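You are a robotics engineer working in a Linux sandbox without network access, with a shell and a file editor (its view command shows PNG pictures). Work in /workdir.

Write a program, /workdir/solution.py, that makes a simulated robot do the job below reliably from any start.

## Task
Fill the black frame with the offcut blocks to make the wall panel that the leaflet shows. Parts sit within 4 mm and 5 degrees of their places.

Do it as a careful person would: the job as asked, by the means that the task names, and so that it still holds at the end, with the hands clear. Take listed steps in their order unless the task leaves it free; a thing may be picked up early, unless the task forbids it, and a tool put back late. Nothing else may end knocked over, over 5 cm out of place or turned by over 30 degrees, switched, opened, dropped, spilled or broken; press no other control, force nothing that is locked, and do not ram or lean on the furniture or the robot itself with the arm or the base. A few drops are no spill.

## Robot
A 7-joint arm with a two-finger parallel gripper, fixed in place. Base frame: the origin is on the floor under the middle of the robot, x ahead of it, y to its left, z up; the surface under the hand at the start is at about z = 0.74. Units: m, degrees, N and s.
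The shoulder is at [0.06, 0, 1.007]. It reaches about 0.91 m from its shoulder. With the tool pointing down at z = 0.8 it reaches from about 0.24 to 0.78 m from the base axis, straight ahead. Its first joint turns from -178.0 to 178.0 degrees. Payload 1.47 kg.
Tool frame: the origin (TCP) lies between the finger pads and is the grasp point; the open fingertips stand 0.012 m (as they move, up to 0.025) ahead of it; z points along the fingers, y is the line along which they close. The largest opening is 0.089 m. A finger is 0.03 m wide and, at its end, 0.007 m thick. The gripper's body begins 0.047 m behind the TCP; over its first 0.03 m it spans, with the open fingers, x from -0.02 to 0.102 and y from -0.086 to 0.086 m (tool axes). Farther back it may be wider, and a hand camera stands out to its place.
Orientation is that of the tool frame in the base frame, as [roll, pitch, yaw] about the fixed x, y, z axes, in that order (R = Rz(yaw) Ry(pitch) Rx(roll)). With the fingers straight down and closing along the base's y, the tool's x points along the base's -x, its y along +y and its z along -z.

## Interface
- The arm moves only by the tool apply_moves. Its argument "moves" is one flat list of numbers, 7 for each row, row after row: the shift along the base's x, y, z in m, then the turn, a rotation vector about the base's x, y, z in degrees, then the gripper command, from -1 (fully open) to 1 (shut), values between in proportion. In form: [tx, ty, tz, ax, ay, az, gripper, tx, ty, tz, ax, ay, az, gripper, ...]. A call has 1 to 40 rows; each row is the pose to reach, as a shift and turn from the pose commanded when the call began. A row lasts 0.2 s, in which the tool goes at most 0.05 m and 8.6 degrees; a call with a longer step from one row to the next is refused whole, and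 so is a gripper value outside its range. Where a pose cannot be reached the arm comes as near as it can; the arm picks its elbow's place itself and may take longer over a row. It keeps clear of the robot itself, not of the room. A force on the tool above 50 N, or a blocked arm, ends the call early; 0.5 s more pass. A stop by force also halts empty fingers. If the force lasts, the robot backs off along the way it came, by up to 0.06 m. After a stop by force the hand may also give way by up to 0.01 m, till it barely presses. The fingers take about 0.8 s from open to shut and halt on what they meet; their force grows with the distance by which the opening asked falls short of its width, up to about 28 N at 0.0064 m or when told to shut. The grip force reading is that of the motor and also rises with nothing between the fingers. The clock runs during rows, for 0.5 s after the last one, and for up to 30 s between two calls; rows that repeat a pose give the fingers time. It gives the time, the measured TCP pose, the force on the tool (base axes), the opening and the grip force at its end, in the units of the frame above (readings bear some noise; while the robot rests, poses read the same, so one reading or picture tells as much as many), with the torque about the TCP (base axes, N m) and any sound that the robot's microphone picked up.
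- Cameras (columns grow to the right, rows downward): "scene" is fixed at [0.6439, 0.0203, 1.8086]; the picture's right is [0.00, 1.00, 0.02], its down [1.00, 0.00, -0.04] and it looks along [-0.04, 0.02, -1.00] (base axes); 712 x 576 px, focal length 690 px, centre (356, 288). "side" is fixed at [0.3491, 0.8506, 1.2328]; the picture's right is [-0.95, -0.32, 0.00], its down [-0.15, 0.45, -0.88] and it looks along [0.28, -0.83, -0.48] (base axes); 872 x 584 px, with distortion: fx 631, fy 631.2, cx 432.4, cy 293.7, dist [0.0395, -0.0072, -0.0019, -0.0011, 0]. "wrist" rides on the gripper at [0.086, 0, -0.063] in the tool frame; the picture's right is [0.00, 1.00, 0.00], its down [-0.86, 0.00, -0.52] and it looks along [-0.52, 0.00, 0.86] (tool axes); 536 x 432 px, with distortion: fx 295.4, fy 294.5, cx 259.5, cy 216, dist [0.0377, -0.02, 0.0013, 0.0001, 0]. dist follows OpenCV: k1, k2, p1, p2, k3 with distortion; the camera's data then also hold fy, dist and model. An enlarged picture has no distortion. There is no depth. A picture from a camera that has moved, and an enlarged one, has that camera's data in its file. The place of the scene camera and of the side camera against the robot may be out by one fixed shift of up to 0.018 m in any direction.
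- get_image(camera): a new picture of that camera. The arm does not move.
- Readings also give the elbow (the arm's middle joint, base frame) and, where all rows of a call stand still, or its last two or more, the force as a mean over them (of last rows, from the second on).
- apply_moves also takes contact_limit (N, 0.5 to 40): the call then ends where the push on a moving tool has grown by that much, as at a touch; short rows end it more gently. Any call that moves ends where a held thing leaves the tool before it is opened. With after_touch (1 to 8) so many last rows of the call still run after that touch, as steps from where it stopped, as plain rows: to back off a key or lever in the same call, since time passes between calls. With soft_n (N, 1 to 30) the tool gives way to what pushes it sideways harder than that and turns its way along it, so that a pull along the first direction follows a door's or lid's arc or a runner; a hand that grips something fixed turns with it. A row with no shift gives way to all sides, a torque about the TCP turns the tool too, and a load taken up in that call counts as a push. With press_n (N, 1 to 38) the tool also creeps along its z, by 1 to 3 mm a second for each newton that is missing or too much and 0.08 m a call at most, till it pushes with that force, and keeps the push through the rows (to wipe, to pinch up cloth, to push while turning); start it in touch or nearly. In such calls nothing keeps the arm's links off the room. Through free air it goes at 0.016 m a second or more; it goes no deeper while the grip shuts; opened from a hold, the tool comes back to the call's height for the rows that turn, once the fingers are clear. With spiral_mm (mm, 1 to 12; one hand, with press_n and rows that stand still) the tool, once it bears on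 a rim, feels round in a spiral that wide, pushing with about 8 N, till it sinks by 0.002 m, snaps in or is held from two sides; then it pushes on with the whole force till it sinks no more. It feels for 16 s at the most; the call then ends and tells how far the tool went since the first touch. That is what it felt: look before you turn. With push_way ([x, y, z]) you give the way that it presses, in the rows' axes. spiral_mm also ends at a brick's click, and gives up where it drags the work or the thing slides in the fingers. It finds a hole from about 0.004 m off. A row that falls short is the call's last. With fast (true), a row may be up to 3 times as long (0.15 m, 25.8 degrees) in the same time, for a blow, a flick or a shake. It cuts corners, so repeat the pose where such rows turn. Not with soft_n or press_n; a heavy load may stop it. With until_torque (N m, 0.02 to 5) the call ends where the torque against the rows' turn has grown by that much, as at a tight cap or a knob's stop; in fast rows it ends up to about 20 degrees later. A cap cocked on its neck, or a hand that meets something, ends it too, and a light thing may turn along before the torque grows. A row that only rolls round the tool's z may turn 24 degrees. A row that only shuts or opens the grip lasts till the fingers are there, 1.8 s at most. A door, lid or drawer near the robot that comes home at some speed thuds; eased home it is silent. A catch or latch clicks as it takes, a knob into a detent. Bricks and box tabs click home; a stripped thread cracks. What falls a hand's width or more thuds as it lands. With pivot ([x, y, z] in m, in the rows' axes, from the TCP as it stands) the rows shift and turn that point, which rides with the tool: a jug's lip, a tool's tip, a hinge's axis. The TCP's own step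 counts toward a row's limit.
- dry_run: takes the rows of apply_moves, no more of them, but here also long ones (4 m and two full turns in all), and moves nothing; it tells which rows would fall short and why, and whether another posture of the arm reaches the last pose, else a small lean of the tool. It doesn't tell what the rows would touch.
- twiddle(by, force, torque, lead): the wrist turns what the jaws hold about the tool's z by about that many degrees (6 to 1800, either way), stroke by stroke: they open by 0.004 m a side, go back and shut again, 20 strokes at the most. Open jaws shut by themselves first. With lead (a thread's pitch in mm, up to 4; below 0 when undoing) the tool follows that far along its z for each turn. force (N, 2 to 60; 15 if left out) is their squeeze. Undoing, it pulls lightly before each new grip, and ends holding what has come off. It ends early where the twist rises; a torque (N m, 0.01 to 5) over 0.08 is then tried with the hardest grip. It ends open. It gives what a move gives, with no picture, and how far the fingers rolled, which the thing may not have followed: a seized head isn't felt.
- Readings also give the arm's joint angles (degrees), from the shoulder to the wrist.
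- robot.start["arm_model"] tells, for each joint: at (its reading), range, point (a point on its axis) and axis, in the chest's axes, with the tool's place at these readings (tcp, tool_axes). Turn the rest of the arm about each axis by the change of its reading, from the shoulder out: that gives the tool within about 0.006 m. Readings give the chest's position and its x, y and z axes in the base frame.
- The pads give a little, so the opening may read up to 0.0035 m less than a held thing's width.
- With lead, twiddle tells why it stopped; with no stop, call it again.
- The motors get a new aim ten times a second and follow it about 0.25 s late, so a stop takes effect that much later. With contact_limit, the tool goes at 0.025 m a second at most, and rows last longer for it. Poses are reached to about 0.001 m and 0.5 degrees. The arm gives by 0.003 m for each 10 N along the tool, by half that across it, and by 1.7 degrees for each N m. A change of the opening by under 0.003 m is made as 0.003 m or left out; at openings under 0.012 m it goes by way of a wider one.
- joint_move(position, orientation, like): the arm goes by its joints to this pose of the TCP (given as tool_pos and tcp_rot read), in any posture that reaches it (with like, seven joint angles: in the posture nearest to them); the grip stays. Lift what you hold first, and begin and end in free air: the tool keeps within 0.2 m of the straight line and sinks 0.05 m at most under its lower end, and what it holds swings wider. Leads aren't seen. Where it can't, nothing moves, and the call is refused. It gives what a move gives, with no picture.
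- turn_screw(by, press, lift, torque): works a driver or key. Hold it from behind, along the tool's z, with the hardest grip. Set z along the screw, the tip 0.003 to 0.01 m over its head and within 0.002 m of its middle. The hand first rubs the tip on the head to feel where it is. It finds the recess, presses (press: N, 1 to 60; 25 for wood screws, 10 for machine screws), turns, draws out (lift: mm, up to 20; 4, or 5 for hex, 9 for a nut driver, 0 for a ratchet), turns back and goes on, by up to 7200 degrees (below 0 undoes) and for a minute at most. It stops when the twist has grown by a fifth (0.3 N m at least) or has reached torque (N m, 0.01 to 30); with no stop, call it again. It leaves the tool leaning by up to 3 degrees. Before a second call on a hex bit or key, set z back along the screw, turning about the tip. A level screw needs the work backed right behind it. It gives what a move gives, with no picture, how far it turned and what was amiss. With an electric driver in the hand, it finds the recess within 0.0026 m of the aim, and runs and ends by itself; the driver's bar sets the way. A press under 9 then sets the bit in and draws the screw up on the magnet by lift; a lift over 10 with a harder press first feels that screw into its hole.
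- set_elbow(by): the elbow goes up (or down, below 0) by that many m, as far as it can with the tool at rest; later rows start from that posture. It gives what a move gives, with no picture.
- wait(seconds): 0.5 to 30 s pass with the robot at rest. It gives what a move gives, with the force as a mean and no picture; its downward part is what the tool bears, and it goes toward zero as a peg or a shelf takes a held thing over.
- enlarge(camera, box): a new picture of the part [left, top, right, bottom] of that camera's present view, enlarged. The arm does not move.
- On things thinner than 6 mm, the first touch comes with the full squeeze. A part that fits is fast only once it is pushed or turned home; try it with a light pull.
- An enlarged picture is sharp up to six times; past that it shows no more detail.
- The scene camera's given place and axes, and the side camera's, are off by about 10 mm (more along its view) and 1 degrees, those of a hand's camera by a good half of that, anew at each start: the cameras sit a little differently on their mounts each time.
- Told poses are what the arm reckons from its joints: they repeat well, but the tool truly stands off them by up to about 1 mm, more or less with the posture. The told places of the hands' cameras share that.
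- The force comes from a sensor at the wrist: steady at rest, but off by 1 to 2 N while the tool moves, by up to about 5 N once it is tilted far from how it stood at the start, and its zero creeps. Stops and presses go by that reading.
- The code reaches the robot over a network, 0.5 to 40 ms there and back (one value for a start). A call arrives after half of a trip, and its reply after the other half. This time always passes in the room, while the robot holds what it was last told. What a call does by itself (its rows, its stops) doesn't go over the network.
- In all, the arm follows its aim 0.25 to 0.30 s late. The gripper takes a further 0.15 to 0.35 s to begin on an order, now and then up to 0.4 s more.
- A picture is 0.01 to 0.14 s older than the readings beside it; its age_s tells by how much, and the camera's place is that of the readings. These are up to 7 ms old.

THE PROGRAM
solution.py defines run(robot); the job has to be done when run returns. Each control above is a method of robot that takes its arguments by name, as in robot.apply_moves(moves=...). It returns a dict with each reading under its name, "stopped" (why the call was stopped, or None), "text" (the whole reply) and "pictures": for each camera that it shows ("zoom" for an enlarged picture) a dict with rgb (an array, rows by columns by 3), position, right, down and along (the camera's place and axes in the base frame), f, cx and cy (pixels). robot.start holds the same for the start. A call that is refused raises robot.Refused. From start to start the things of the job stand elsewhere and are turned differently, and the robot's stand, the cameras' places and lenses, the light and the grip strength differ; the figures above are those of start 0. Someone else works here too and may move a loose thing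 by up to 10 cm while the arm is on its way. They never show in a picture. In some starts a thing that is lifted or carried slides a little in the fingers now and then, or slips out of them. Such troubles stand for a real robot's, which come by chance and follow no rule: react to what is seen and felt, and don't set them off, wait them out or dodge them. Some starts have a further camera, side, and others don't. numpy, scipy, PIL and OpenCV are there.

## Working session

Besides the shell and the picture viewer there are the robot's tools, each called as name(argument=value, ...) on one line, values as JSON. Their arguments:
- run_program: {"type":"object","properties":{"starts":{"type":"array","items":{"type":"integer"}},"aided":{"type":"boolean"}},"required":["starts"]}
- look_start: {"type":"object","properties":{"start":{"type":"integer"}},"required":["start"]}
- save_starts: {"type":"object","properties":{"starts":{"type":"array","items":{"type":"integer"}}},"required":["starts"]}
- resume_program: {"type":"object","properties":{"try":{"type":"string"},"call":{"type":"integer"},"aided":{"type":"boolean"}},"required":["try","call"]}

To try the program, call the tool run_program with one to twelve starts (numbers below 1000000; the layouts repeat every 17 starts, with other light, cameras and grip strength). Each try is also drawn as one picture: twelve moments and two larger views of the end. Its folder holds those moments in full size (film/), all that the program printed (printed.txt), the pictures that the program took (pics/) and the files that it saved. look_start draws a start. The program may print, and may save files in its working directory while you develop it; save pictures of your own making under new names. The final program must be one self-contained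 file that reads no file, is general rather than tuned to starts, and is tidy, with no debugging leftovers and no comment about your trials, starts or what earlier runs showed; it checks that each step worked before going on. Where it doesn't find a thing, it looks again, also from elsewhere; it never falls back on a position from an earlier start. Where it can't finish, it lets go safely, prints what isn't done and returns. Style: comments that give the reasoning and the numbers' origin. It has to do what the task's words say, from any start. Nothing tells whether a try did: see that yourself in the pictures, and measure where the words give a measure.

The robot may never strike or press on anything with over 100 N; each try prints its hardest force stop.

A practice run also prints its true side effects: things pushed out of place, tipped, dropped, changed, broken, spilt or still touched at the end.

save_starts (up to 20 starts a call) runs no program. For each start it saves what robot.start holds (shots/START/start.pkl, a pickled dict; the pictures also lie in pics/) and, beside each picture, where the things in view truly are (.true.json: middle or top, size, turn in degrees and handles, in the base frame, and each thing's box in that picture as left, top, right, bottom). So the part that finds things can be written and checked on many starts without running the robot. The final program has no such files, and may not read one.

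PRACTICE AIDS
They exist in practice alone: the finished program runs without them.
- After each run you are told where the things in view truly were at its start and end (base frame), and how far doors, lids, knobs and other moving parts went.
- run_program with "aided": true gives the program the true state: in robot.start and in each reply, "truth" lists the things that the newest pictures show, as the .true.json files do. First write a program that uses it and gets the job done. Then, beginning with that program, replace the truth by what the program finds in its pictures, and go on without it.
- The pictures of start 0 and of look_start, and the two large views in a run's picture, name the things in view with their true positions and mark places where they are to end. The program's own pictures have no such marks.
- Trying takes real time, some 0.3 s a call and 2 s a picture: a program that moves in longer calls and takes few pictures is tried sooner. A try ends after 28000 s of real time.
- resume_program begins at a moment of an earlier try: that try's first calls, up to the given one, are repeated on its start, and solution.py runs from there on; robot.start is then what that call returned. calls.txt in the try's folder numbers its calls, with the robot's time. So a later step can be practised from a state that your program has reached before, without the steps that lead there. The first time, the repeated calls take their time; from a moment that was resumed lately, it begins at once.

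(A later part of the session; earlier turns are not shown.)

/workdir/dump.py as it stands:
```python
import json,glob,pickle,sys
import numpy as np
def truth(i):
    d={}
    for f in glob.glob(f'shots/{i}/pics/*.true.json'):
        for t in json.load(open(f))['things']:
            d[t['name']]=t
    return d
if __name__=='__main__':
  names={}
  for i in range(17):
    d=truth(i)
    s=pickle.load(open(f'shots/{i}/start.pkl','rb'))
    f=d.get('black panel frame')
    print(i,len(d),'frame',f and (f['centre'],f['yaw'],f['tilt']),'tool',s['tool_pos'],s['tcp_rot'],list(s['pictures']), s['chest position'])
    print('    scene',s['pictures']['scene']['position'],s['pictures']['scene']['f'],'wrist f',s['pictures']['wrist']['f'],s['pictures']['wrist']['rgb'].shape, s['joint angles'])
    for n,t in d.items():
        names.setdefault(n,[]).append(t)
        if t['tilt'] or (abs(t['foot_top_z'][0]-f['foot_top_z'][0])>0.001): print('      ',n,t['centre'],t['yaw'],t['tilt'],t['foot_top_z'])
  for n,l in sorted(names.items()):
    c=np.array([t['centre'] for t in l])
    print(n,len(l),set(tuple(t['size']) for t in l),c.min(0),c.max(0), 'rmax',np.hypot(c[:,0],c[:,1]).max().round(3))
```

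View /workdir/pics/sheet.png

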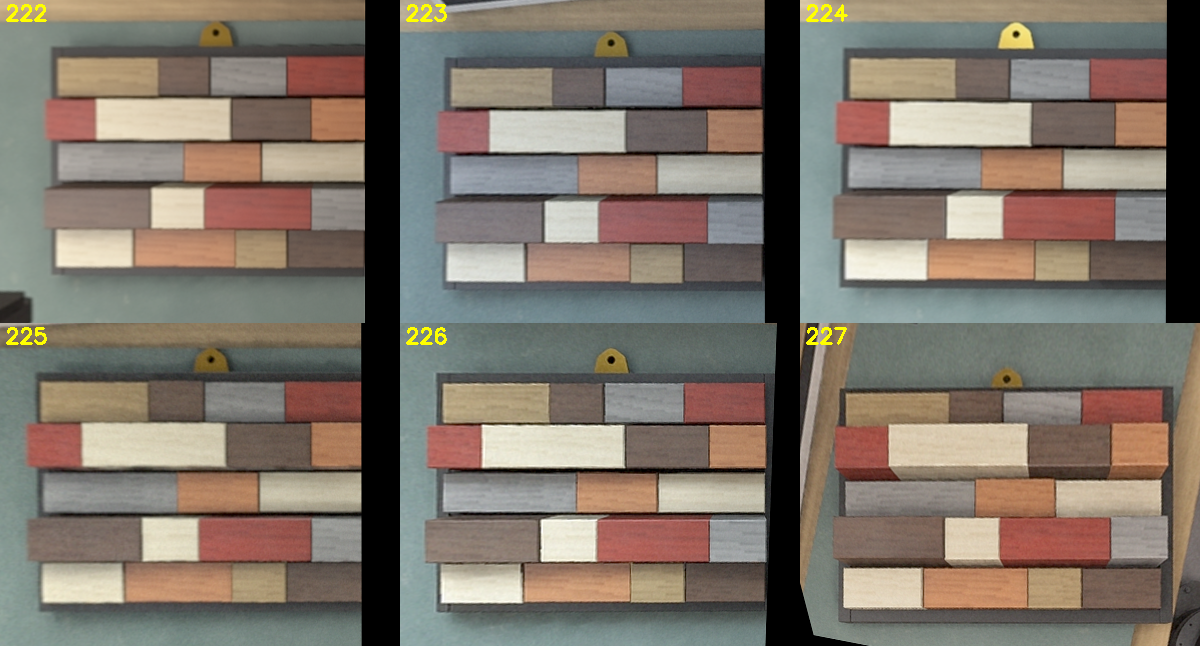

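run_program(starts=[228,229,230,231,232])

```text
start 228: the program ran to its end; ended at 804 s after 472 calls; force stops 0; side effects: none; picture: runs/033_start228/film.png
truly, at the start (base frame, m): black panel frame middle [0.573, 0.03, 0.76], turned -90.0 degrees; long thin oak block middle [0.602, 0.268, 0.76], turned -90.0 degrees; short thin walnut block middle [0.554, 0.375, 0.761], turned 123.0 degrees; medium thin grey block middle [0.468, -0.302, 0.76], turned -91.0 degrees; medium thin red block middle [0.468, -0.196, 0.761], turned -89.0 degrees; short thick red block middle [0.749, -0.273, 0.755], turned 54.0 degrees; longest thick maple block middle [0.669, -0.22, 0.768], turned -91.0 degrees; medium thick walnut block middle [0.535, -0.302, 0.767], turned -91.0 degrees; short thick cherry block middle [0.744, 0.338, 0.756], turned 130.0 degrees; longest thin grey block middle [0.401, -0.302, 0.76], turned -92.0 degrees; medium thin cherry block middle [0.535, -0.196, 0.761], turned -91.0 degrees; long thin maple block middle [0.669, 0.35, 0.76], turned -92.0 degrees; long thick walnut block middle [0.602, -0.29, 0.768], turned -88.0 degrees; short thick maple block middle [0.402, 0.007, 0.767], turned 115.0 degrees; long thick red block middle [0.468, 0.35, 0.767], turned -88.0 degrees; short thick grey block middle [0.399, -0.08, 0.768], turned -48.0 degrees
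truly, at the end (base frame, m): black panel frame middle [0.573, 0.03, 0.76], turned -90.0 degrees; long thin oak block middle [0.64, 0.128, 0.769], turned -90.0 degrees; short thin walnut block middle [0.64, 0.056, 0.77], turned 90.0 degrees; medium thin grey block middle [0.64, -0.004, 0.769], turned -90.0 degrees; medium thin red block middle [0.641, -0.076, 0.77], turned -90.0 degrees; short thick red block middle [0.6, 0.152, 0.776], turned 90.0 degrees; longest thick maple block middle [0.6, 0.068, 0.777], turned -90.0 degrees; medium thick walnut block middle [0.601, -0.028, 0.776], turned -90.0 degrees; short thick cherry block middle [0.6, -0.089, 0.777], turned 90.0 degrees; longest thin grey block middle [0.561, 0.116, 0.769], turned -90.0 degrees; medium thin cherry block middle [0.56, 0.02, 0.77], turned -90.0 degrees; long thin maple block middle [0.56, -0.065, 0.769], turned -90.0 degrees; long thick walnut block middle [0.521, 0.128, 0.777], turned -90.0 degrees; short thick maple block middle [0.521, 0.056, 0.776], turned 90.0 degrees; long thick red block middle [0.521, -0.016, 0.776], turned -90.0 degrees; short thick grey block middle [0.521, -0.089, 0.777], turned -90.0 degrees
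Setback: the fingers did not close on the thick 72 mm block of row 2, 168 mm from the left.
Setback: the arm stopped on its way (stopped in row 5: the held thing left the tool; the commanded pose is now the measured one).

start 229: the program ran to its end; ended at 746 s after 445 calls; force stops 0; side effects: none; picture: runs/033_start229/film.png
truly, at the start (base frame, m): black panel frame middle [0.623, 0.03, 0.76], turned -90.0 degrees; long thin oak block middle [0.652, 0.268, 0.76], turned -90.0 degrees; short thin walnut block middle [0.597, 0.441, 0.761], turned -122.0 degrees; medium thin grey block middle [0.518, -0.302, 0.76], turned -91.0 degrees; medium thin red block middle [0.518, -0.196, 0.761], turned -89.0 degrees; short thick red block middle [0.652, -0.184, 0.767], turned -91.0 degrees; longest thick maple block middle [0.722, -0.317, 0.768], turned 72.0 degrees; medium thick walnut block middle [0.585, -0.302, 0.767], turned -91.0 degrees; short thick cherry block middle [0.737, 0.234, 0.768], turned 50.0 degrees; longest thin grey block middle [0.456, -0.326, 0.76], turned -89.0 degrees; medium thin cherry block middle [0.585, -0.196, 0.761], turned -91.0 degrees; long thin maple block middle [0.719, 0.35, 0.76], turned -92.0 degrees; long thick walnut block middle [0.652, -0.29, 0.768], turned -88.0 degrees; short thick maple block middle [0.518, 0.244, 0.767], turned -89.0 degrees; long thick red block middle [0.525, 0.438, 0.767], turned -87.0 degrees; short thick grey block middle [0.456, -0.054, 0.768], turned -102.0 degrees
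truly, at the end (base frame, m): black panel frame middle [0.623, 0.03, 0.76], turned -90.0 degrees; long thin oak block middle [0.69, 0.128, 0.769], turned -90.0 degrees; short thin walnut block middle [0.69, 0.056, 0.77], turned -90.0 degrees; medium thin grey block middle [0.69, -0.004, 0.769], turned -90.0 degrees; medium thin red block middle [0.69, -0.076, 0.77], turned -90.0 degrees; short thick red block middle [0.65, 0.152, 0.776], turned -90.0 degrees; longest thick maple block middle [0.65, 0.068, 0.777], turned 90.0 degrees; medium thick walnut block middle [0.65, -0.028, 0.776], turned -90.0 degrees; short thick cherry block middle [0.65, -0.089, 0.777], turned 90.0 degrees; longest thin grey block middle [0.61, 0.116, 0.769], turned -90.0 degrees; medium thin cherry block middle [0.61, 0.02, 0.77], turned -90.0 degrees; long thin maple block middle [0.61, -0.064, 0.769], turned -90.0 degrees; long thick walnut block middle [0.57, 0.128, 0.777], turned -90.0 degrees; short thick maple block middle [0.57, 0.056, 0.776], turned -90.0 degrees; long thick red block middle [0.57, -0.016, 0.776], turned -90.0 degrees; short thick grey block middle [0.57, -0.089, 0.777], turned -90.0 degrees
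Setback: the fingers did not close on the thin 72 mm block of row 5, 216 mm from the left.

start 230: the program ran to its end; ended at 787 s after 471 calls; force stops 0; side effects: none; picture: runs/033_start230/film.png
truly, at the start (base frame, m): black panel frame middle [0.623, 0.08, 0.76], turned -90.0 degrees; long thin oak block middle [0.652, 0.318, 0.76], turned -90.0 degrees; short thin walnut block middle [0.461, 0.497, 0.761], turned -171.0 degrees; medium thin grey block middle [0.518, -0.252, 0.76], turned -91.0 degrees; medium thin red block middle [0.518, -0.146, 0.761], turned -89.0 degrees; short thick red block middle [0.652, -0.134, 0.767], turned -91.0 degrees; longest thick maple block middle [0.719, -0.17, 0.768], turned -91.0 degrees; medium thick walnut block middle [0.606, -0.28, 0.767], turned -23.0 degrees; short thick cherry block middle [0.799, 0.338, 0.756], turned 44.0 degrees; longest thin grey block middle [0.431, -0.236, 0.76], turned -110.0 degrees; medium thin cherry block middle [0.585, -0.146, 0.761], turned -91.0 degrees; long thin maple block middle [0.675, 0.488, 0.76], turned 0.0 degrees; long thick walnut block middle [0.711, -0.288, 0.768], turned 152.0 degrees; short thick maple block middle [0.52, 0.28, 0.767], turned 71.0 degrees; long thick red block middle [0.555, 0.491, 0.767], turned -81.0 degrees; short thick grey block middle [0.421, 0.197, 0.768], turned -8.0 degrees
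truly, at the end (base frame, m): black panel frame middle [0.623, 0.081, 0.76], turned -90.0 degrees; long thin oak block middle [0.69, 0.178, 0.769], turned -90.0 degrees; short thin walnut block middle [0.69, 0.105, 0.77], turned 90.0 degrees; medium thin grey block middle [0.691, 0.045, 0.769], turned -90.0 degrees; medium thin red block middle [0.69, -0.027, 0.77], turned -90.0 degrees; short thick red block middle [0.65, 0.202, 0.776], turned -90.0 degrees; longest thick maple block middle [0.651, 0.118, 0.777], turned -90.0 degrees; medium thick walnut block middle [0.65, 0.022, 0.776], turned 90.0 degrees; short thick cherry block middle [0.65, -0.038, 0.777], turned 90.0 degrees; longest thin grey block middle [0.611, 0.166, 0.769], turned -90.0 degrees; medium thin cherry block middle [0.611, 0.07, 0.77], turned -90.0 degrees; long thin maple block middle [0.61, -0.014, 0.769], turned -90.0 degrees; long thick walnut block middle [0.571, 0.178, 0.777], turned -90.0 degrees; short thick maple block middle [0.57, 0.106, 0.776], turned 90.0 degrees; long thick red block middle [0.571, 0.034, 0.776], turned -90.0 degrees; short thick grey block middle [0.571, -0.038, 0.777], turned -90.0 degrees
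Setback: the fingers did not close on the thin 72 mm block of row 3, 120 mm from the left.

start 231: the program ran to its end; ended at 1010 s after 518 calls; force stops 0; side effects: none; picture: runs/033_start231/film.png
truly, at the start (base frame, m): black panel frame middle [0.573, 0.08, 0.76], turned -90.0 degrees; long thin oak block middle [0.591, 0.318, 0.76], turned 127.0 degrees; short thin walnut block middle [0.504, 0.494, 0.761], turned 115.0 degrees; medium thin grey block middle [0.468, -0.252, 0.76], turned -91.0 degrees; medium thin red block middle [0.468, -0.146, 0.761], turned -89.0 degrees; short thick red block middle [0.749, -0.178, 0.755], turned 6.0 degrees; longest thick maple block middle [0.669, -0.17, 0.768], turned -91.0 degrees; medium thick walnut block middle [0.535, -0.252, 0.767], turned -91.0 degrees; short thick cherry block middle [0.769, 0.38, 0.756], turned 137.0 degrees; longest thin grey block middle [0.365, -0.168, 0.759], turned 75.0 degrees; medium thin cherry block middle [0.535, -0.146, 0.761], turned -91.0 degrees; long thin maple block middle [0.669, 0.4, 0.76], turned -92.0 degrees; long thick walnut block middle [0.602, -0.24, 0.768], turned -88.0 degrees; short thick maple block middle [0.468, 0.294, 0.767], turned -89.0 degrees; long thick red block middle [0.468, 0.4, 0.767], turned -88.0 degrees; short thick grey block middle [0.359, 0.106, 0.765], turned -154.0 degrees
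truly, at the end (base frame, m): black panel frame middle [0.573, 0.081, 0.76], turned -90.0 degrees; long thin oak block middle [0.64, 0.177, 0.769], turned 90.0 degrees; short thin walnut block middle [0.605, 0.351, 0.761], turned 90.0 degrees; medium thin grey block middle [0.604, 0.29, 0.76], turned -92.0 degrees; medium thin red block middle [0.605, -0.136, 0.761], turned -92.0 degrees; short thick red block middle [0.749, -0.178, 0.755], turned 6.0 degrees; longest thick maple block middle [0.669, -0.17, 0.768], turned -91.0 degrees; medium thick walnut block middle [0.535, -0.252, 0.767], turned -91.0 degrees; short thick cherry block middle [0.769, 0.38, 0.756], turned 137.0 degrees; longest thin grey block middle [0.349, -0.165, 0.754], turned 87.0 degrees; medium thin cherry block middle [0.535, -0.146, 0.761], turned -91.0 degrees; long thin maple block middle [0.669, 0.4, 0.76], turned -92.0 degrees; long thick walnut block middle [0.602, -0.24, 0.768], turned -88.0 degrees; short thick maple block middle [0.468, 0.294, 0.767], turned -89.0 degrees; long thick red block middle [0.468, 0.4, 0.767], turned -88.0 degrees; short thick grey block middle [0.358, 0.106, 0.765], turned -154.0 degrees
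Setback: the fingers did not close on the thin 120 mm block of row 3, 0 mm from the left.
Setback: the frame is no longer where it was.
Setback: the fingers did not close on the thin 120 mm block of row 3, 0 mm from the left.
Setback: the fingers did not close on the thin 120 mm block of row 3, 0 mm from the left.
Setback: the thin 72 mm block of row 1, 144 mm from the left is no longer where it was.
Setback: the fingers did not close on the thin 120 mm block of row 3, 0 mm from the left.
Setback: the frame is no longer where it was.
Setback: the thin 48 mm block of row 1, 96 mm from the left is not to be seen.
Not done: the thin 48 mm block of row 1, 96 mm from the left.
Not done: the thin 72 mm block of row 1, 144 mm from the left.
Not done: the thin 72 mm block of row 1, 216 mm from the left.
Not done: the thick 48 mm block of row 2, 0 mm from the left.
Not done: the thick 120 mm block of row 2, 48 mm from the left.
Not done: the thick 72 mm block of row 2, 168 mm from the left.
Not done: the thick 48 mm block of row 2, 240 mm from the left.
Not done: the thin 120 mm block of row 3, 0 mm from the left.
Not done: the thin 72 mm block of row 3, 120 mm from the left.
Not done: the thin 96 mm block of row 3, 192 mm from the left.
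Not done: the thick 96 mm block of row 4, 0 mm from the left.
Not done: the thick 48 mm block of row 4, 96 mm from the left.
Not done: the thick 96 mm block of row 4, 144 mm from the left.
Not done: the thick 48 mm block of row 4, 240 mm from the left.
Not done: the thin 72 mm block of row 5, 0 mm from the left.
Not done: the thin 96 mm block of row 5, 72 mm from the left.
Not done: the thin 48 mm block of row 5, 168 mm from the left.
Not done: the thin 72 mm block of row 5, 216 mm from the left.

start 232: the program ran to its end; ended at 764 s after 439 calls; force stops 0; side effects: none; picture: runs/033_start232/film.png
truly, at the start (base frame, m): black panel frame middle [0.448, -0.007, 0.76], turned 171.0 degrees; long thin oak block middle [0.502, 0.218, 0.76], turned -90.0 degrees; short thin walnut block middle [0.435, 0.324, 0.761], turned -92.0 degrees; medium thin grey block middle [0.368, -0.352, 0.76], turned -91.0 degrees; medium thin red block middle [0.368, -0.246, 0.761], turned -89.0 degrees; short thick red block middle [0.553, -0.217, 0.767], turned 121.0 degrees; longest thick maple block middle [0.586, -0.367, 0.768], turned -68.0 degrees; medium thick walnut block middle [0.435, -0.352, 0.767], turned -91.0 degrees; short thick cherry block middle [0.667, 0.286, 0.756], turned -127.0 degrees; longest thin grey block middle [0.301, -0.352, 0.76], turned -92.0 degrees; medium thin cherry block middle [0.435, -0.246, 0.761], turned -91.0 degrees; long thin maple block middle [0.569, 0.3, 0.76], turned -92.0 degrees; long thick walnut block middle [0.502, -0.34, 0.768], turned -88.0 degrees; short thick maple block middle [0.368, 0.194, 0.767], turned -89.0 degrees; long thick red block middle [0.368, 0.3, 0.767], turned -88.0 degrees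; short thick grey block middle [0.296, -0.208, 0.768], turned 95.0 degrees
truly, at the end (base frame, m): black panel frame middle [0.449, -0.007, 0.76], turned 171.0 degrees; long thin oak block middle [0.535, -0.088, 0.769], turned 171.0 degrees; short thin walnut block middle [0.464, -0.077, 0.77], turned 171.0 degrees; medium thin grey block middle [0.404, -0.067, 0.769], turned -9.0 degrees; medium thin red block middle [0.333, -0.057, 0.77], turned -9.0 degrees; short thick red block middle [0.565, -0.052, 0.776], turned 171.0 degrees; longest thick maple block middle [0.482, -0.039, 0.777], turned -9.0 degrees; medium thick walnut block middle [0.387, -0.024, 0.776], turned -9.0 degrees; short thick cherry block middle [0.326, -0.015, 0.777], turned 171.0 degrees; longest thin grey block middle [0.535, -0.008, 0.769], turned -9.0 degrees; medium thin cherry block middle [0.44, 0.007, 0.77], turned -9.0 degrees; long thin maple block middle [0.357, 0.02, 0.769], turned 171.0 degrees; long thick walnut block middle [0.553, 0.031, 0.777], turned -9.0 degrees; short thick maple block middle [0.482, 0.042, 0.776], turned 171.0 degrees; long thick red block middle [0.411, 0.052, 0.776], turned 171.0 degrees; short thick grey block middle [0.339, 0.063, 0.777], turned 171.0 degrees
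Setback: the fingers met something on the way down to the thin 96 mm block of row 5, 72 mm from the left.
```

```bash
cd /workdir && ls runs/033_start231 runs/033_start231/film && cat runs/033_start231/printed.txt | head -12; cat dev/fin.py; cat dev/mkresume.py
```

```text
runs/033_start231:
calls.txt
film
film.png
pics
printed.txt
solution.py

runs/033_start231/film:
00_0s.png
01_23s.png
02_49s.png
03_123s.png
04_158s.png
05_197s.png
06_249s.png
07_345s.png
08_452s.png
09_659s.png
10_829s.png
11_1010s.png
Setback: the fingers did not close on the thin 120 mm block of row 3, 0 mm from the left.
Setback: the frame is no longer where it was.
Setback: the fingers did not close on the thin 120 mm block of row 3, 0 mm from the left.
Setback: the fingers did not close on the thin 120 mm block of row 3, 0 mm from the left.
Setback: the thin 72 mm block of row 1, 144 mm from the left is no longer where it was.
Setback: the fingers did not close on the thin 120 mm block of row 3, 0 mm from the left.
Setback: the frame is no longer where it was.
Setback: the thin 48 mm block of row 1, 96 mm from the left is not to be seen.
Not done: the thin 48 mm block of row 1, 96 mm from the left.
Not done: the thin 72 mm block of row 1, 144 mm from the left.
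Not done: the thin 72 mm block of row 1, 216 mm from the left.
Not done: the thick 48 mm block of row 2, 0 mm from the left.
# replay of a run of the final build from its pics/
import sys,glob,json,re,os,types
exec(open('dev/r9.py').read().split("if __name__")[0])
np.set_printoptions(precision=3,suppress=True,linewidth=170)
def load(f):
    p=json.load(open(f)); p['rgb']=cv2.imread(f[:-4]+'png')[:,:,::-1].copy(); return p
class Fin:
    def __init__(self,run):
        self.run='runs/'+run; fs=sorted(glob.glob(self.run+'/pics/*_zoom.json'),key=lambda f:int(re.findall(r'(\d+)_zoom',f)[0]))
        self.fs=fs; self.no=[int(re.findall(r'(\d+)_zoom',f)[0]) for f in fs]; self.mount=Mount()
        s=pickle.load(open('shots/0/start.pkl','rb')); self.start=s
        T=pose(s["tool_pos"],Rotation.from_euler("xyz",s["tcp_rot"],degrees=True).as_matrix()); self.on_tool=np.linalg.inv(T)@camera_pose(s['pictures']['wrist'])
    def view(self,i,opening=WIDEST):
        p=load(self.fs[i]); return View(p,self.mount,camera_pose(p)@np.linalg.inv(self.on_tool),opening)
    def sweeps(self):
        z=[json.load(open(f))['position'][2] for f in self.fs]; out=[]; i=6
        while i+14<=len(z):
            if np.ptp(z[i:i+14])<.01 and z[i]>.95: out.append(i); i+=14
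            else: i+=1
        return out
    def first(self):
        j=Job.__new__(Job); it=iter(range(len(self.fs))); nx=lambda *a,**k:self.view(next(it))
        j.arm=types.SimpleNamespace(unwind=lambda T:0,set_opening=lambda o:0,joints=np.zeros(7),opening=WIDEST,width=WIDEST,kin=Kinematics(self.start))
        j.arm.reaches=lambda T:j.arm.kin.solve(T) is not None
        j.camera=types.SimpleNamespace(take=nx,mount=self.mount,aimed=lambda *a:0); j.look_from=nx
        j.scene=j.drawing=j.held=j.grasp=None; j.pieces=[]; j.strays=[]; j.off_centre=[]; j.round=0; j.views=[]; j.tint=np.zeros(3); j.calibrated=j.all_matched=False
        c=self.run+'/first.pkl'
        if os.path.exists(c):
            d=pickle.load(open(c,'rb')); self.mount.correct(d['mount']); j.tint=d['tint']; j.calibrated=j.all_matched=True
            j.pieces=[Piece(*p) for p in d['pieces']]; j.scene=Scene(Box(*d['mat']),Frame(*d['frame']),BOARD.carried_by(d['drawing'])); j.drawn=d['drawing']
            for p,b in zip(j.pieces,d['blocks']): p.block=b and Block(*b)
        else:
            j.survey(); v,T=j.drawing; j.drawn=v.camera@T
            pickle.dump(dict(mount=self.mount.error,tint=j.tint,pieces=[(p.row,p.first,round(p.length/UNIT),p.thin,p.colour) for p in j.pieces],mat=(j.scene.mat.T,j.scene.mat.size),frame=(j.scene.frame.T,j.scene.frame.size),drawing=j.drawn,blocks=[p.block and (p.block.T,p.block.size) for p in j.pieces]),open(c,'wb'))
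        j.round=1
        return j
# dev: append the job state of RUN at view K to solution.py, for resume_program.   RUN K
exec(open('dev/r38.py').read().split("if __name__=='__main__'")[0])
import base64
run,k=sys.argv[1],int(sys.argv[2]); R=Replay('runs/'+run); tint=tint_of(R,run); st=R.d['views'][k]['state']
def plain(x):
    if isinstance(x,np.ndarray): return x.tolist()
    if isinstance(x,(list,tuple)): return [plain(y) for y in x]
    if isinstance(x,dict): return {a:plain(b) for a,b in x.items()}
    if isinstance(x,np.generic): return x.item()
    return x
blob=plain(dict(st=st,tint=tint,mount=R.d['mount'],pieces=R.d['pieces']))
open('solution.py','a').write('''
_B=%r
def _init3(self, robot):
    _init2(self, robot); st=_B["st"]; A=np.array
    self.pieces=[Piece(r,f,u,t,A(c)) for r,f,u,t,c in _B["pieces"]]
    self.scene=Scene(Box(A(st["mat"][0]),st["mat"][1]),Frame(A(st["frame"][0]),st["frame"][1]),Box(A(st["board"]),BOARD.size))
    self.camera.mount.correct(A(_B["mount"])); self.tint=A(_B["tint"]); self.calibrated=self.all_matched=True; self.round=1
    for p,b in zip(self.pieces,st["blocks"]):
        p.block=b and Block(A(b[0]),b[1]); p.was_laid=bool(self.is_done(p))
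        if p.was_laid: p.block=Seated(p.block.T,p.block.size)
Job.__init__=_init3
''' % (blob,))
```

View /workdir/runs/033_start231/film.png

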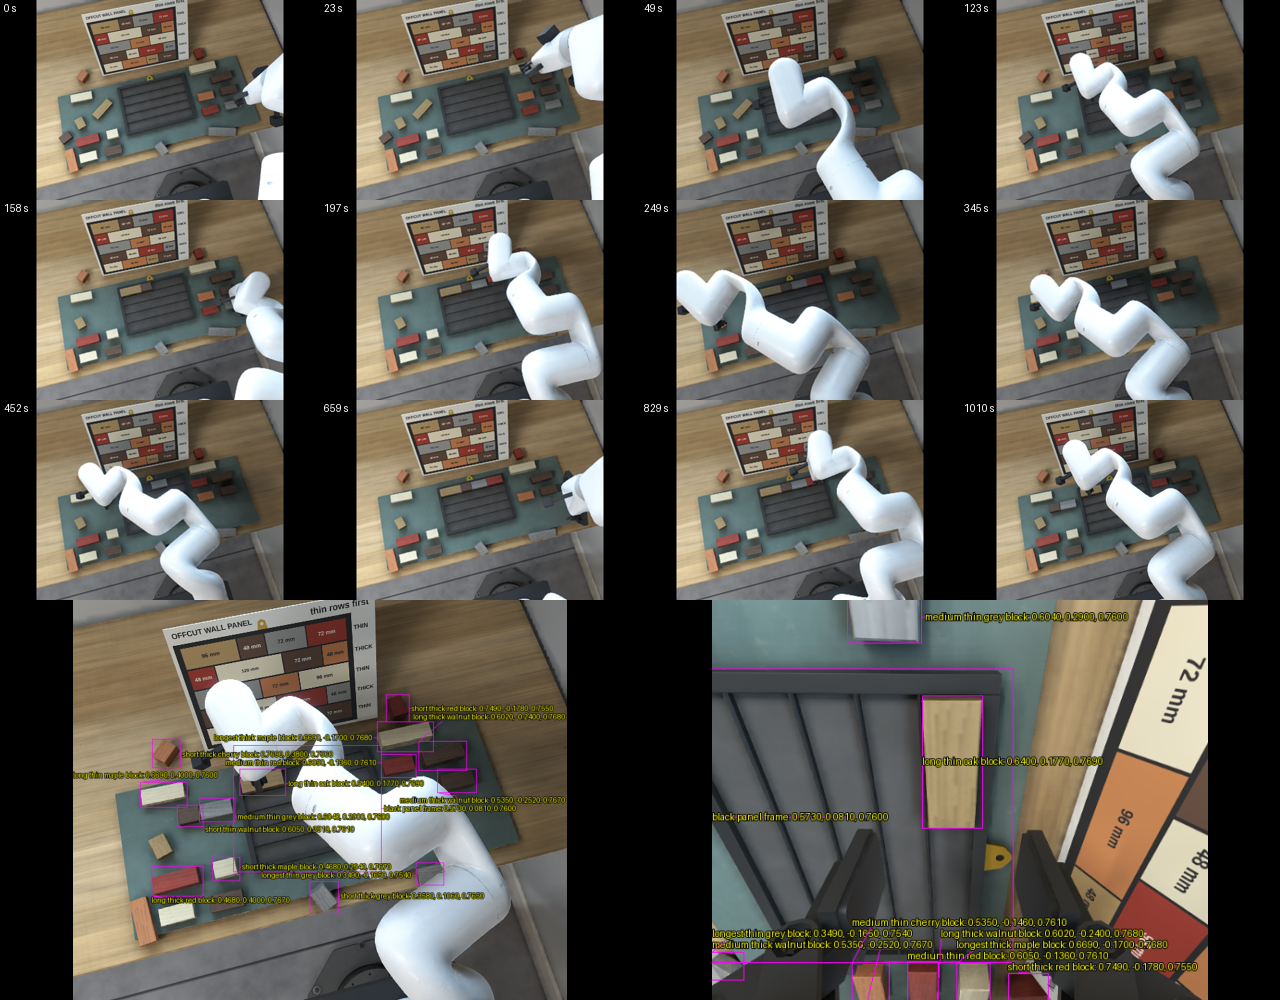

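```bash
cd /workdir; sed -n 1,40p dev/r9.py; cat dev/lib.py; cat runs/033_start231/calls.txt | awk '{printf "%s:%s:%s ", $1,$2,substr($4,1,3)}' | fold -w 200
```

```text
exec(open('dev/lib.py').read())
np.set_printoptions(precision=2)
def sweeps(run):
    log=open('runs/'+run+'/log.txt').read(); idx=[int(m) for m in re.findall(r' v(\d+) +stock ',log)]
    return [(i-(4 if k==0 else 0)-13,i-(4 if k==0 else 0)+1,i+1) for k,i in enumerate(idx)]
if __name__=='__main__':
  for run in sys.argv[1:]:
    R=Replay('runs/'+run); S=sweeps(run); pres=[];abse=[];dev=[];col=[]
    for a,b,nx in [S[0],S[1],S[len(S)//2],S[-1]]:
        V=R.views(a,b); j=R.job(min(nx,R.n-1)); F=j.scene.frame
        done=[p for p in j.pieces if j.is_done(p)]
        for p in done: p.block=Seated(p.block.T,p.block.size)
        for p in j.pieces:
            o=j.blocks(but=p)
            if p in done:
                q,r=p.block.refit(V,o,COARSE[2:]); pres.append(r); dev.append(np.r_[to_local(p.block.T,q.centre)[:2]*1e3,np.degrees(yaw_of(q.T)-yaw_of(p.block.T))])
                if not p.thin or len(done)<19: pass
            elif a>10:
                g=lying(to_world(F.T,(p.x,p.y,0))[:2],yaw_of(F.T),top_of(j.scene.floor),p.length,THIN if p.thin else THICK,Seated); abse.append(g.refit(V,o,COARSE[2:])[1])
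        if all(p.block for p in j.pieces):
            C=np.array([j.scene.colour(V,p.block,j.blocks()) for p in j.pieces]); P=np.array([p.colour for p in j.pieces]); D=np.linalg.norm((C-C.mean(0)+P.mean(0))[None]-P[:,None],axis=2)
            same=np.array([[p.length==q.length and p.thin==q.thin and p is not q for q in j.pieces] for p in j.pieces])
            col.append('%.2f/%.2f'%(np.diag(D).max(),min((D[i,k]**2+D[k,i]**2-D[i,i]**2-D[k,k]**2)**.5 for i,k in np.argwhere(same))))
    print(run,'present',np.sort(pres)[:5],np.median(pres).round(2),'absent',np.sort(abse)[::-1][:5],'dev max',np.abs(dev).max(0),'colour worst/swap margin',col)
import glob,pickle,time,sys,re,json
sys.path.insert(0,'/workdir')
for _f in sorted(glob.glob('/workdir/parts/*.py')): exec(compile(open(_f).read(),_f,'exec'))
from dump import truth
np.set_printoptions(precision=3,suppress=True,linewidth=170)
def load(path):
    S,m=pickle.load(open(path,'rb')); mount=Mount(); V={}
    for tag,T,w,p in S: V.setdefault(tag,[]).append(View(p,mount,T,w))
    return V,mount
def datasets(): return [(int(re.search(r'start(\d+)',p).group(1)),p) for p in sorted(glob.glob('/workdir/runs/00[89]_start*/shots.pkl'))]
def draw(view,boxes,scale=1,col=(0,255,0)):
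    im=cv2.resize(view.rgb[:,:,::-1].copy(),None,fx=scale,fy=scale,interpolation=cv2.INTER_CUBIC)
    for b in boxes:
        p,w,k=box_edges(b,view.eye,0.0015,0.003)
        for u,kk in zip(view.project(p),k):
            if kk==1 and abs(u).max()<5000: cv2.circle(im,tuple(((u+.5)*scale).astype(int)),0,col,-1)
    return im
def tile(ims,cols,name='pics/sheet.png'):
    ims=list(ims)
    while len(ims)%cols: ims.append(ims[0]*0)
    cv2.imwrite(name,np.vstack([np.hstack(ims[k:k+cols]) for k in range(0,len(ims),cols)]))
def note(*a): pass
class Replay:
    def __init__(self,path):
        self.d=d=pickle.load(open(path+'/views.pkl','rb')); self.mount=Mount(); self.mount.correct(d['mount']); self.n=len(d['views'])
        self.pieces=[Piece(*p[:4],p[4]*(0.85 if int(path.split('/')[-1][:3])<18 else 1)) for p in d['pieces']]
    def view(self,i):
        s=self.d['views'][i]; T=s['told']; st=s['state']
        p=dict(rgb=cv2.imdecode(s['png'],1),position=T[:3,3],right=T[:3,0],down=T[:3,1],along=T[:3,2],f=s['f'],cx=s['middle'][0]+.5,cy=s['middle'][1]+.5)
        return View(p,self.mount,s['tool'],s['width'],Block(*st['held']) if st and st['held'] else None)
    def views(self,a,b): return [self.view(i) for i in range(a,b)]
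    def job(self,i):
        st=self.d['views'][i]['state']; j=Job.__new__(Job); j.pieces=self.pieces; j.strays=[]; j.tint=np.zeros(3); j.all_matched=False; j.round=int(i>60); j.held=st['held'] and Held(*st['held'])
        j.scene=Scene(Box(*st['mat']),Frame(*st['frame']),Box(st['board'],BOARD.size))
        for p,b in zip(j.pieces,st['blocks']): p.block=b and Block(*b)
        return j
def crop(v,b,others=(),reach=.0015,half=66,scale=3):
    c=v.project(b.centre); M=np.float32([[scale,0,(half-c[0])*scale],[0,scale,(half-c[1])*scale]])
    im=cv2.warpAffine(v.rgb[:,:,::-1],M,(int(2*half*scale),)*2,flags=cv2.INTER_CUBIC)
    im=(255*(im/255.)**.7).astype(np.uint8)
    e=b.edges([v],reach,others)[0]
    for p,q,k,h in zip(v.project(e.points),v.project(e.points+e.normals*e.offset[:,None]),e.prior,e.hits(.0008)):
        if k==1:
            cv2.circle(im,tuple(((p-c+half)*scale).astype(int)),2,(0,255,0) if h>.6 else (0,0,255),-1)
            cv2.line(im,tuple(((p-c+half)*scale).astype(int)),tuple(((q-c+half)*scale).astype(int)),(255,0,255))
    if hasattr(b,'rating'): cv2.putText(im,'%.2f'%b.rating([v],others),(5,20),0,.7,(0,255,255),2)
    return im
def overlay(v,things,others=(),reach=.0015,scale=2,gamma=.6):
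    im=cv2.resize(v.rgb[:,:,::-1].copy(),None,fx=scale,fy=scale,interpolation=cv2.INTER_CUBIC); im=(255*(im/255.)**gamma).astype(np.uint8)
    for b in things:
        for e in b.edges([v],reach,[o for o in others if o is not b]):
            for p,q,k,h in zip(v.project(e.points),v.project(e.points+e.normals*e.offset[:,None]*5),e.prior,e.hits(.0008)):
                if k==1:
                    a,c=(tuple(((u+.5)*scale).astype(int)) for u in (p,q))
                    cv2.line(im,a,c,(255,0,255)); cv2.circle(im,a,2,(0,255,0) if h>.6 else (0,0,255),-1)
    return im
def dry_job(R,i,start=0):
    j=R.job(i); st=pickle.load(open(f'/workdir/shots/{start%17}/start.pkl','rb'))
    class Rob: pass
    r=Rob(); r.start=st; j.arm=Arm(r); s=R.d['views'][i]; j.arm.T=s['tool']; j.arm.aim=s['tool'].copy(); j.arm.width=j.arm.opening=s['width']; j.camera=Camera.__new__(Camera); j.camera.mount=R.mount
    return j
1:0.1:get 2:5.5:joi 3:7.6:app 4:7.6:enl 5:10.8:app 6:10.8:enl 7:16.4:app 8:16.4:enl 9:19.4:app 10:19.4:enl 11:22.9:app 12:22.9:enl 13:23.0:enl 14:24.2:app 15:27.1:app 16:27.1:enl 17:28.9:app 18:28.9:e
nl 19:30.7:app 20:30.7:enl 21:32.6:app 22:32.6:enl 23:34.3:app 24:34.3:enl 25:36.1:app 26:36.1:enl 27:37.9:app 28:37.9:enl 29:43.8:app 30:43.9:enl 31:45.6:app 32:45.6:enl 33:47.4:app 34:47.4:enl 35:49
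.1:app 36:49.1:enl 37:50.9:app 38:50.9:enl 39:52.7:app 40:52.7:enl 41:54.6:app 42:54.6:enl 43:58.5:app 44:58.5:enl 45:61.8:app 46:61.8:enl 47:65.7:app 48:65.8:enl 49:69.1:app 50:69.1:enl 51:106.5:app 
52:106.5:enl 53:107.5:app 54:110.2:app 55:112.0:app 56:115.1:app 57:115.2:enl 58:116.2:app 59:119.0:app 60:121.1:app 61:122.9:app 62:124.4:app 63:124.4:enl 64:128.2:app 65:128.2:enl 66:129.2:app 67:13
2.0:app 68:133.5:app 69:138.2:app 70:138.2:enl 71:139.3:app 72:142.1:app 73:143.6:app 74:145.7:app 75:147.7:app 76:149.2:app 77:149.2:enl 78:154.1:app 79:154.2:enl 80:155.1:app 81:157.9:app 82:159.4:a
pp 83:163.8:app 84:163.8:enl 85:164.8:app 86:167.6:app 87:168.9:app 88:170.6:app 89:172.2:app 90:172.2:enl 91:173.2:app 92:175.7:app 93:177.3:app 94:179.4:app 95:181.8:app 96:183.3:app 97:183.3:enl 98
:187.2:app 99:187.2:enl 100:188.2:app 101:190.9:app 102:192.6:app 103:196.0:app 104:196.0:enl 105:197.0:app 106:199.8:app 107:201.1:app 108:203.3:app 109:205.4:app 110:207.0:app 111:207.0:enl 112:210.
7:app 113:210.7:enl 114:211.7:app 115:214.4:app 116:216.3:app 117:217.5:app 118:219.9:app 119:222.1:app 120:224.0:app 121:229.6:app 122:229.6:enl 123:231.5:app 124:231.6:enl 125:233.5:app 126:233.5:en
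l 127:235.5:app 128:235.5:enl 129:237.4:app 130:237.5:enl 131:239.5:app 132:239.5:enl 133:241.2:app 134:241.2:enl 135:247.2:app 136:247.2:enl 137:249.2:app 138:249.2:enl 139:251.2:app 140:251.2:enl 14
1:253.1:app 142:253.1:enl 143:255.1:app 144:255.1:enl 145:257.1:app 146:257.1:enl 147:259.1:app 148:259.1:enl 149:292.6:app 150:292.6:enl 151:293.6:app 152:296.4:app 153:298.3:app 154:299.9:app 155:29
9.9:enl 156:301.7:app 157:301.7:enl 158:302.9:app 159:306.8:app 160:308.3:app 161:309.9:app 162:313.1:app 163:313.1:enl 164:314.1:app 165:316.9:app 166:318.6:app 167:320.2:app 168:320.2:enl 169:322.4:
app 170:322.4:enl 171:323.6:app 172:327.4:app 173:328.9:app 174:330.5:app 175:333.1:app 176:333.1:enl 177:334.1:app 178:336.8:app 179:338.6:app 180:340.1:app 181:340.1:enl 182:341.3:app 183:342.5:app 
184:342.5:enl 185:344.7:app 186:344.7:enl 187:345.8:app 188:349.6:app 189:351.1:app 190:352.6:app 191:354.2:app 192:355.5:app 193:357.3:app 194:363.0:app 195:363.0:enl 196:365.0:app 197:365.0:enl 198:
367.0:app 199:367.0:enl 200:368.9:app 201:368.9:enl 202:370.9:app 203:370.9:enl 204:372.9:app 205:372.9:enl 206:374.8:app 207:374.8:enl 208:380.8:app 209:380.8:enl 210:382.8:app 211:382.8:enl 212:384.
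7:app 213:384.8:enl 214:386.7:app 215:386.7:enl 216:388.7:app 217:388.7:enl 218:390.6:app 219:390.6:enl 220:392.6:app 221:392.6:enl 222:428.1:app 223:428.1:enl 224:429.1:app 225:431.9:app 226:433.4:ap
p 227:436.2:app 228:436.2:enl 229:437.3:app 230:440.0:app 231:442.2:app 232:444.1:app 233:445.7:app 234:445.7:enl 235:448.1:app 236:448.1:enl 237:449.1:app 238:451.8:app 239:453.6:app 240:456.5:app 24
1:456.5:enl 242:457.6:app 243:460.3:app 244:461.7:app 245:461.7:enl 246:462.7:app 247:465.5:app 248:467.6:app 249:469.6:app 250:471.1:app 251:471.1:enl 252:474.9:app 253:474.9:enl 254:475.9:app 255:47
8.7:app 256:480.4:app 257:482.9:app 258:483.0:enl 259:484.0:app 260:486.8:app 261:488.3:app 262:490.8:app 263:492.3:app 264:493.9:app 265:493.9:enl 266:497.9:app 267:497.9:enl 268:498.9:app 269:501.7:
app 270:503.9:app 271:505.2:app 272:506.9:app 273:509.1:app 274:510.8:app 275:516.4:app 276:516.4:enl 277:518.3:app 278:518.4:enl 279:520.3:app 280:520.3:enl 281:522.3:app 282:522.3:enl 283:524.2:app 
284:524.2:enl 285:526.2:app 286:526.2:enl 287:528.1:app 288:528.1:enl 289:534.1:app 290:534.1:enl 291:536.1:app 292:536.1:enl 293:538.1:app 294:538.1:enl 295:540.0:app 296:540.0:enl 297:542.0:app 298:
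542.0:enl 299:544.0:app 300:544.0:enl 301:545.9:app 302:545.9:enl 303:579.1:app 304:579.1:enl 305:580.1:app 306:583.0:app 307:584.8:app 308:585.9:app 309:587.6:app 310:589.8:app 311:591.5:app 312:597.
1:app 313:597.1:enl 314:599.1:app 315:599.1:enl 316:601.0:app 317:601.0:enl 318:603.0:app 319:603.0:enl 320:605.0:app 321:605.0:enl 322:607.1:app 323:607.1:enl 324:608.9:app 325:608.9:enl 326:614.9:ap
p 327:614.9:enl 328:616.8:app 329:616.8:enl 330:618.8:app 331:618.8:enl 332:620.8:app 333:620.8:enl 334:622.7:app 335:622.7:enl 336:624.7:app 337:624.7:enl 338:626.6:app 339:626.6:enl 340:658.8:app 34
1:662.1:joi 342:669.8:app 343:669.8:enl 344:671.0:app 345:672.5:app 346:673.9:app 347:675.8:app 348:679.5:app 349:679.5:enl 350:681.5:app 351:681.5:enl 352:683.5:app 353:683.5:enl 354:685.4:app 355:68
5.4:enl 356:687.4:app 357:687.4:enl 358:689.3:app 359:689.3:enl 360:691.3:app 361:691.3:enl 362:697.3:app 363:697.3:enl 364:699.3:app 365:699.4:enl 366:701.3:app 367:701.3:enl 368:703.3:app 369:703.3:
enl 370:705.2:app 371:705.2:enl 372:707.2:app 373:707.2:enl 374:709.1:app 375:709.1:enl 376:740.7:app 377:744.0:joi 378:747.7:app 379:747.7:enl 380:748.7:app 381:751.6:app 382:753.1:app 383:754.3:app 
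384:755.8:app 385:758.0:app 386:759.7:app 387:765.3:app 388:765.3:enl 389:767.2:app 390:767.2:enl 391:769.2:app 392:769.2:enl 393:771.1:app 394:771.1:enl 395:773.1:app 396:773.1:enl 397:775.0:app 398:
775.1:enl 399:777.1:app 400:777.1:enl 401:783.1:app 402:783.1:enl 403:785.0:app 404:785.0:enl 405:787.0:app 406:787.0:enl 407:789.0:app 408:789.0:enl 409:790.9:app 410:790.9:enl 411:792.9:app 412:792.
9:enl 413:794.9:app 414:794.9:enl 415:828.9:app 416:829.0:enl 417:830.0:app 418:833.0:app 419:834.7:app 420:836.2:app 421:836.2:enl 422:838.1:app 423:838.1:enl 424:839.2:app 425:843.1:app 426:844.6:ap
p 427:846.2:app 428:849.8:app 429:849.8:enl 430:850.9:app 431:853.6:app 432:855.4:app 433:857.1:app 434:857.1:enl 435:860.0:app 436:860.0:enl 437:861.2:app 438:864.9:app 439:866.5:app 440:868.0:app 44
1:871.5:app 442:871.5:enl 443:873.5:app 444:873.5:enl 445:874.5:app 446:877.3:app 447:879.4:app 448:881.1:app 449:881.1:enl 450:883.4:app 451:883.4:enl 452:884.5:app 453:888.3:app 454:889.9:app 455:89
1.4:app 456:892.9:app 457:892.9:enl 458:893.9:app 459:896.6:app 460:898.4:app 461:901.3:app 462:901.3:enl 463:902.5:app 464:903.7:app 465:903.7:enl 466:905.9:app 467:905.9:enl 468:907.1:app 469:911.0:
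app 470:912.5:app 471:914.1:app 472:915.6:app 473:917.0:app 474:918.7:app 475:924.6:app 476:924.7:enl 477:926.6:app 478:926.6:enl 479:928.6:app 480:928.6:enl 481:930.5:app 482:930.5:enl 483:932.5:app 
484:932.5:enl 485:934.5:app 486:934.5:enl 487:936.1:app 488:936.1:enl 489:942.0:app 490:942.0:enl 491:944.0:app 492:944.0:enl 493:946.0:app 494:946.0:enl 495:947.9:app 496:947.9:enl 497:949.9:app 498:
949.9:enl 499:951.8:app 500:951.8:enl 501:953.8:app 502:953.8:enl 503:989.1:app 504:989.2:enl 505:990.1:app 506:993.1:app 507:994.6:app 508:997.6:app 509:997.6:enl 510:998.6:app 511:1001.2:app 512:100
3.3:app 513:1004.9:app 514:1006.4:app 515:1006.4:enl 516:1007.6:app 517:1009.2:app 518:1010.5:app 
```

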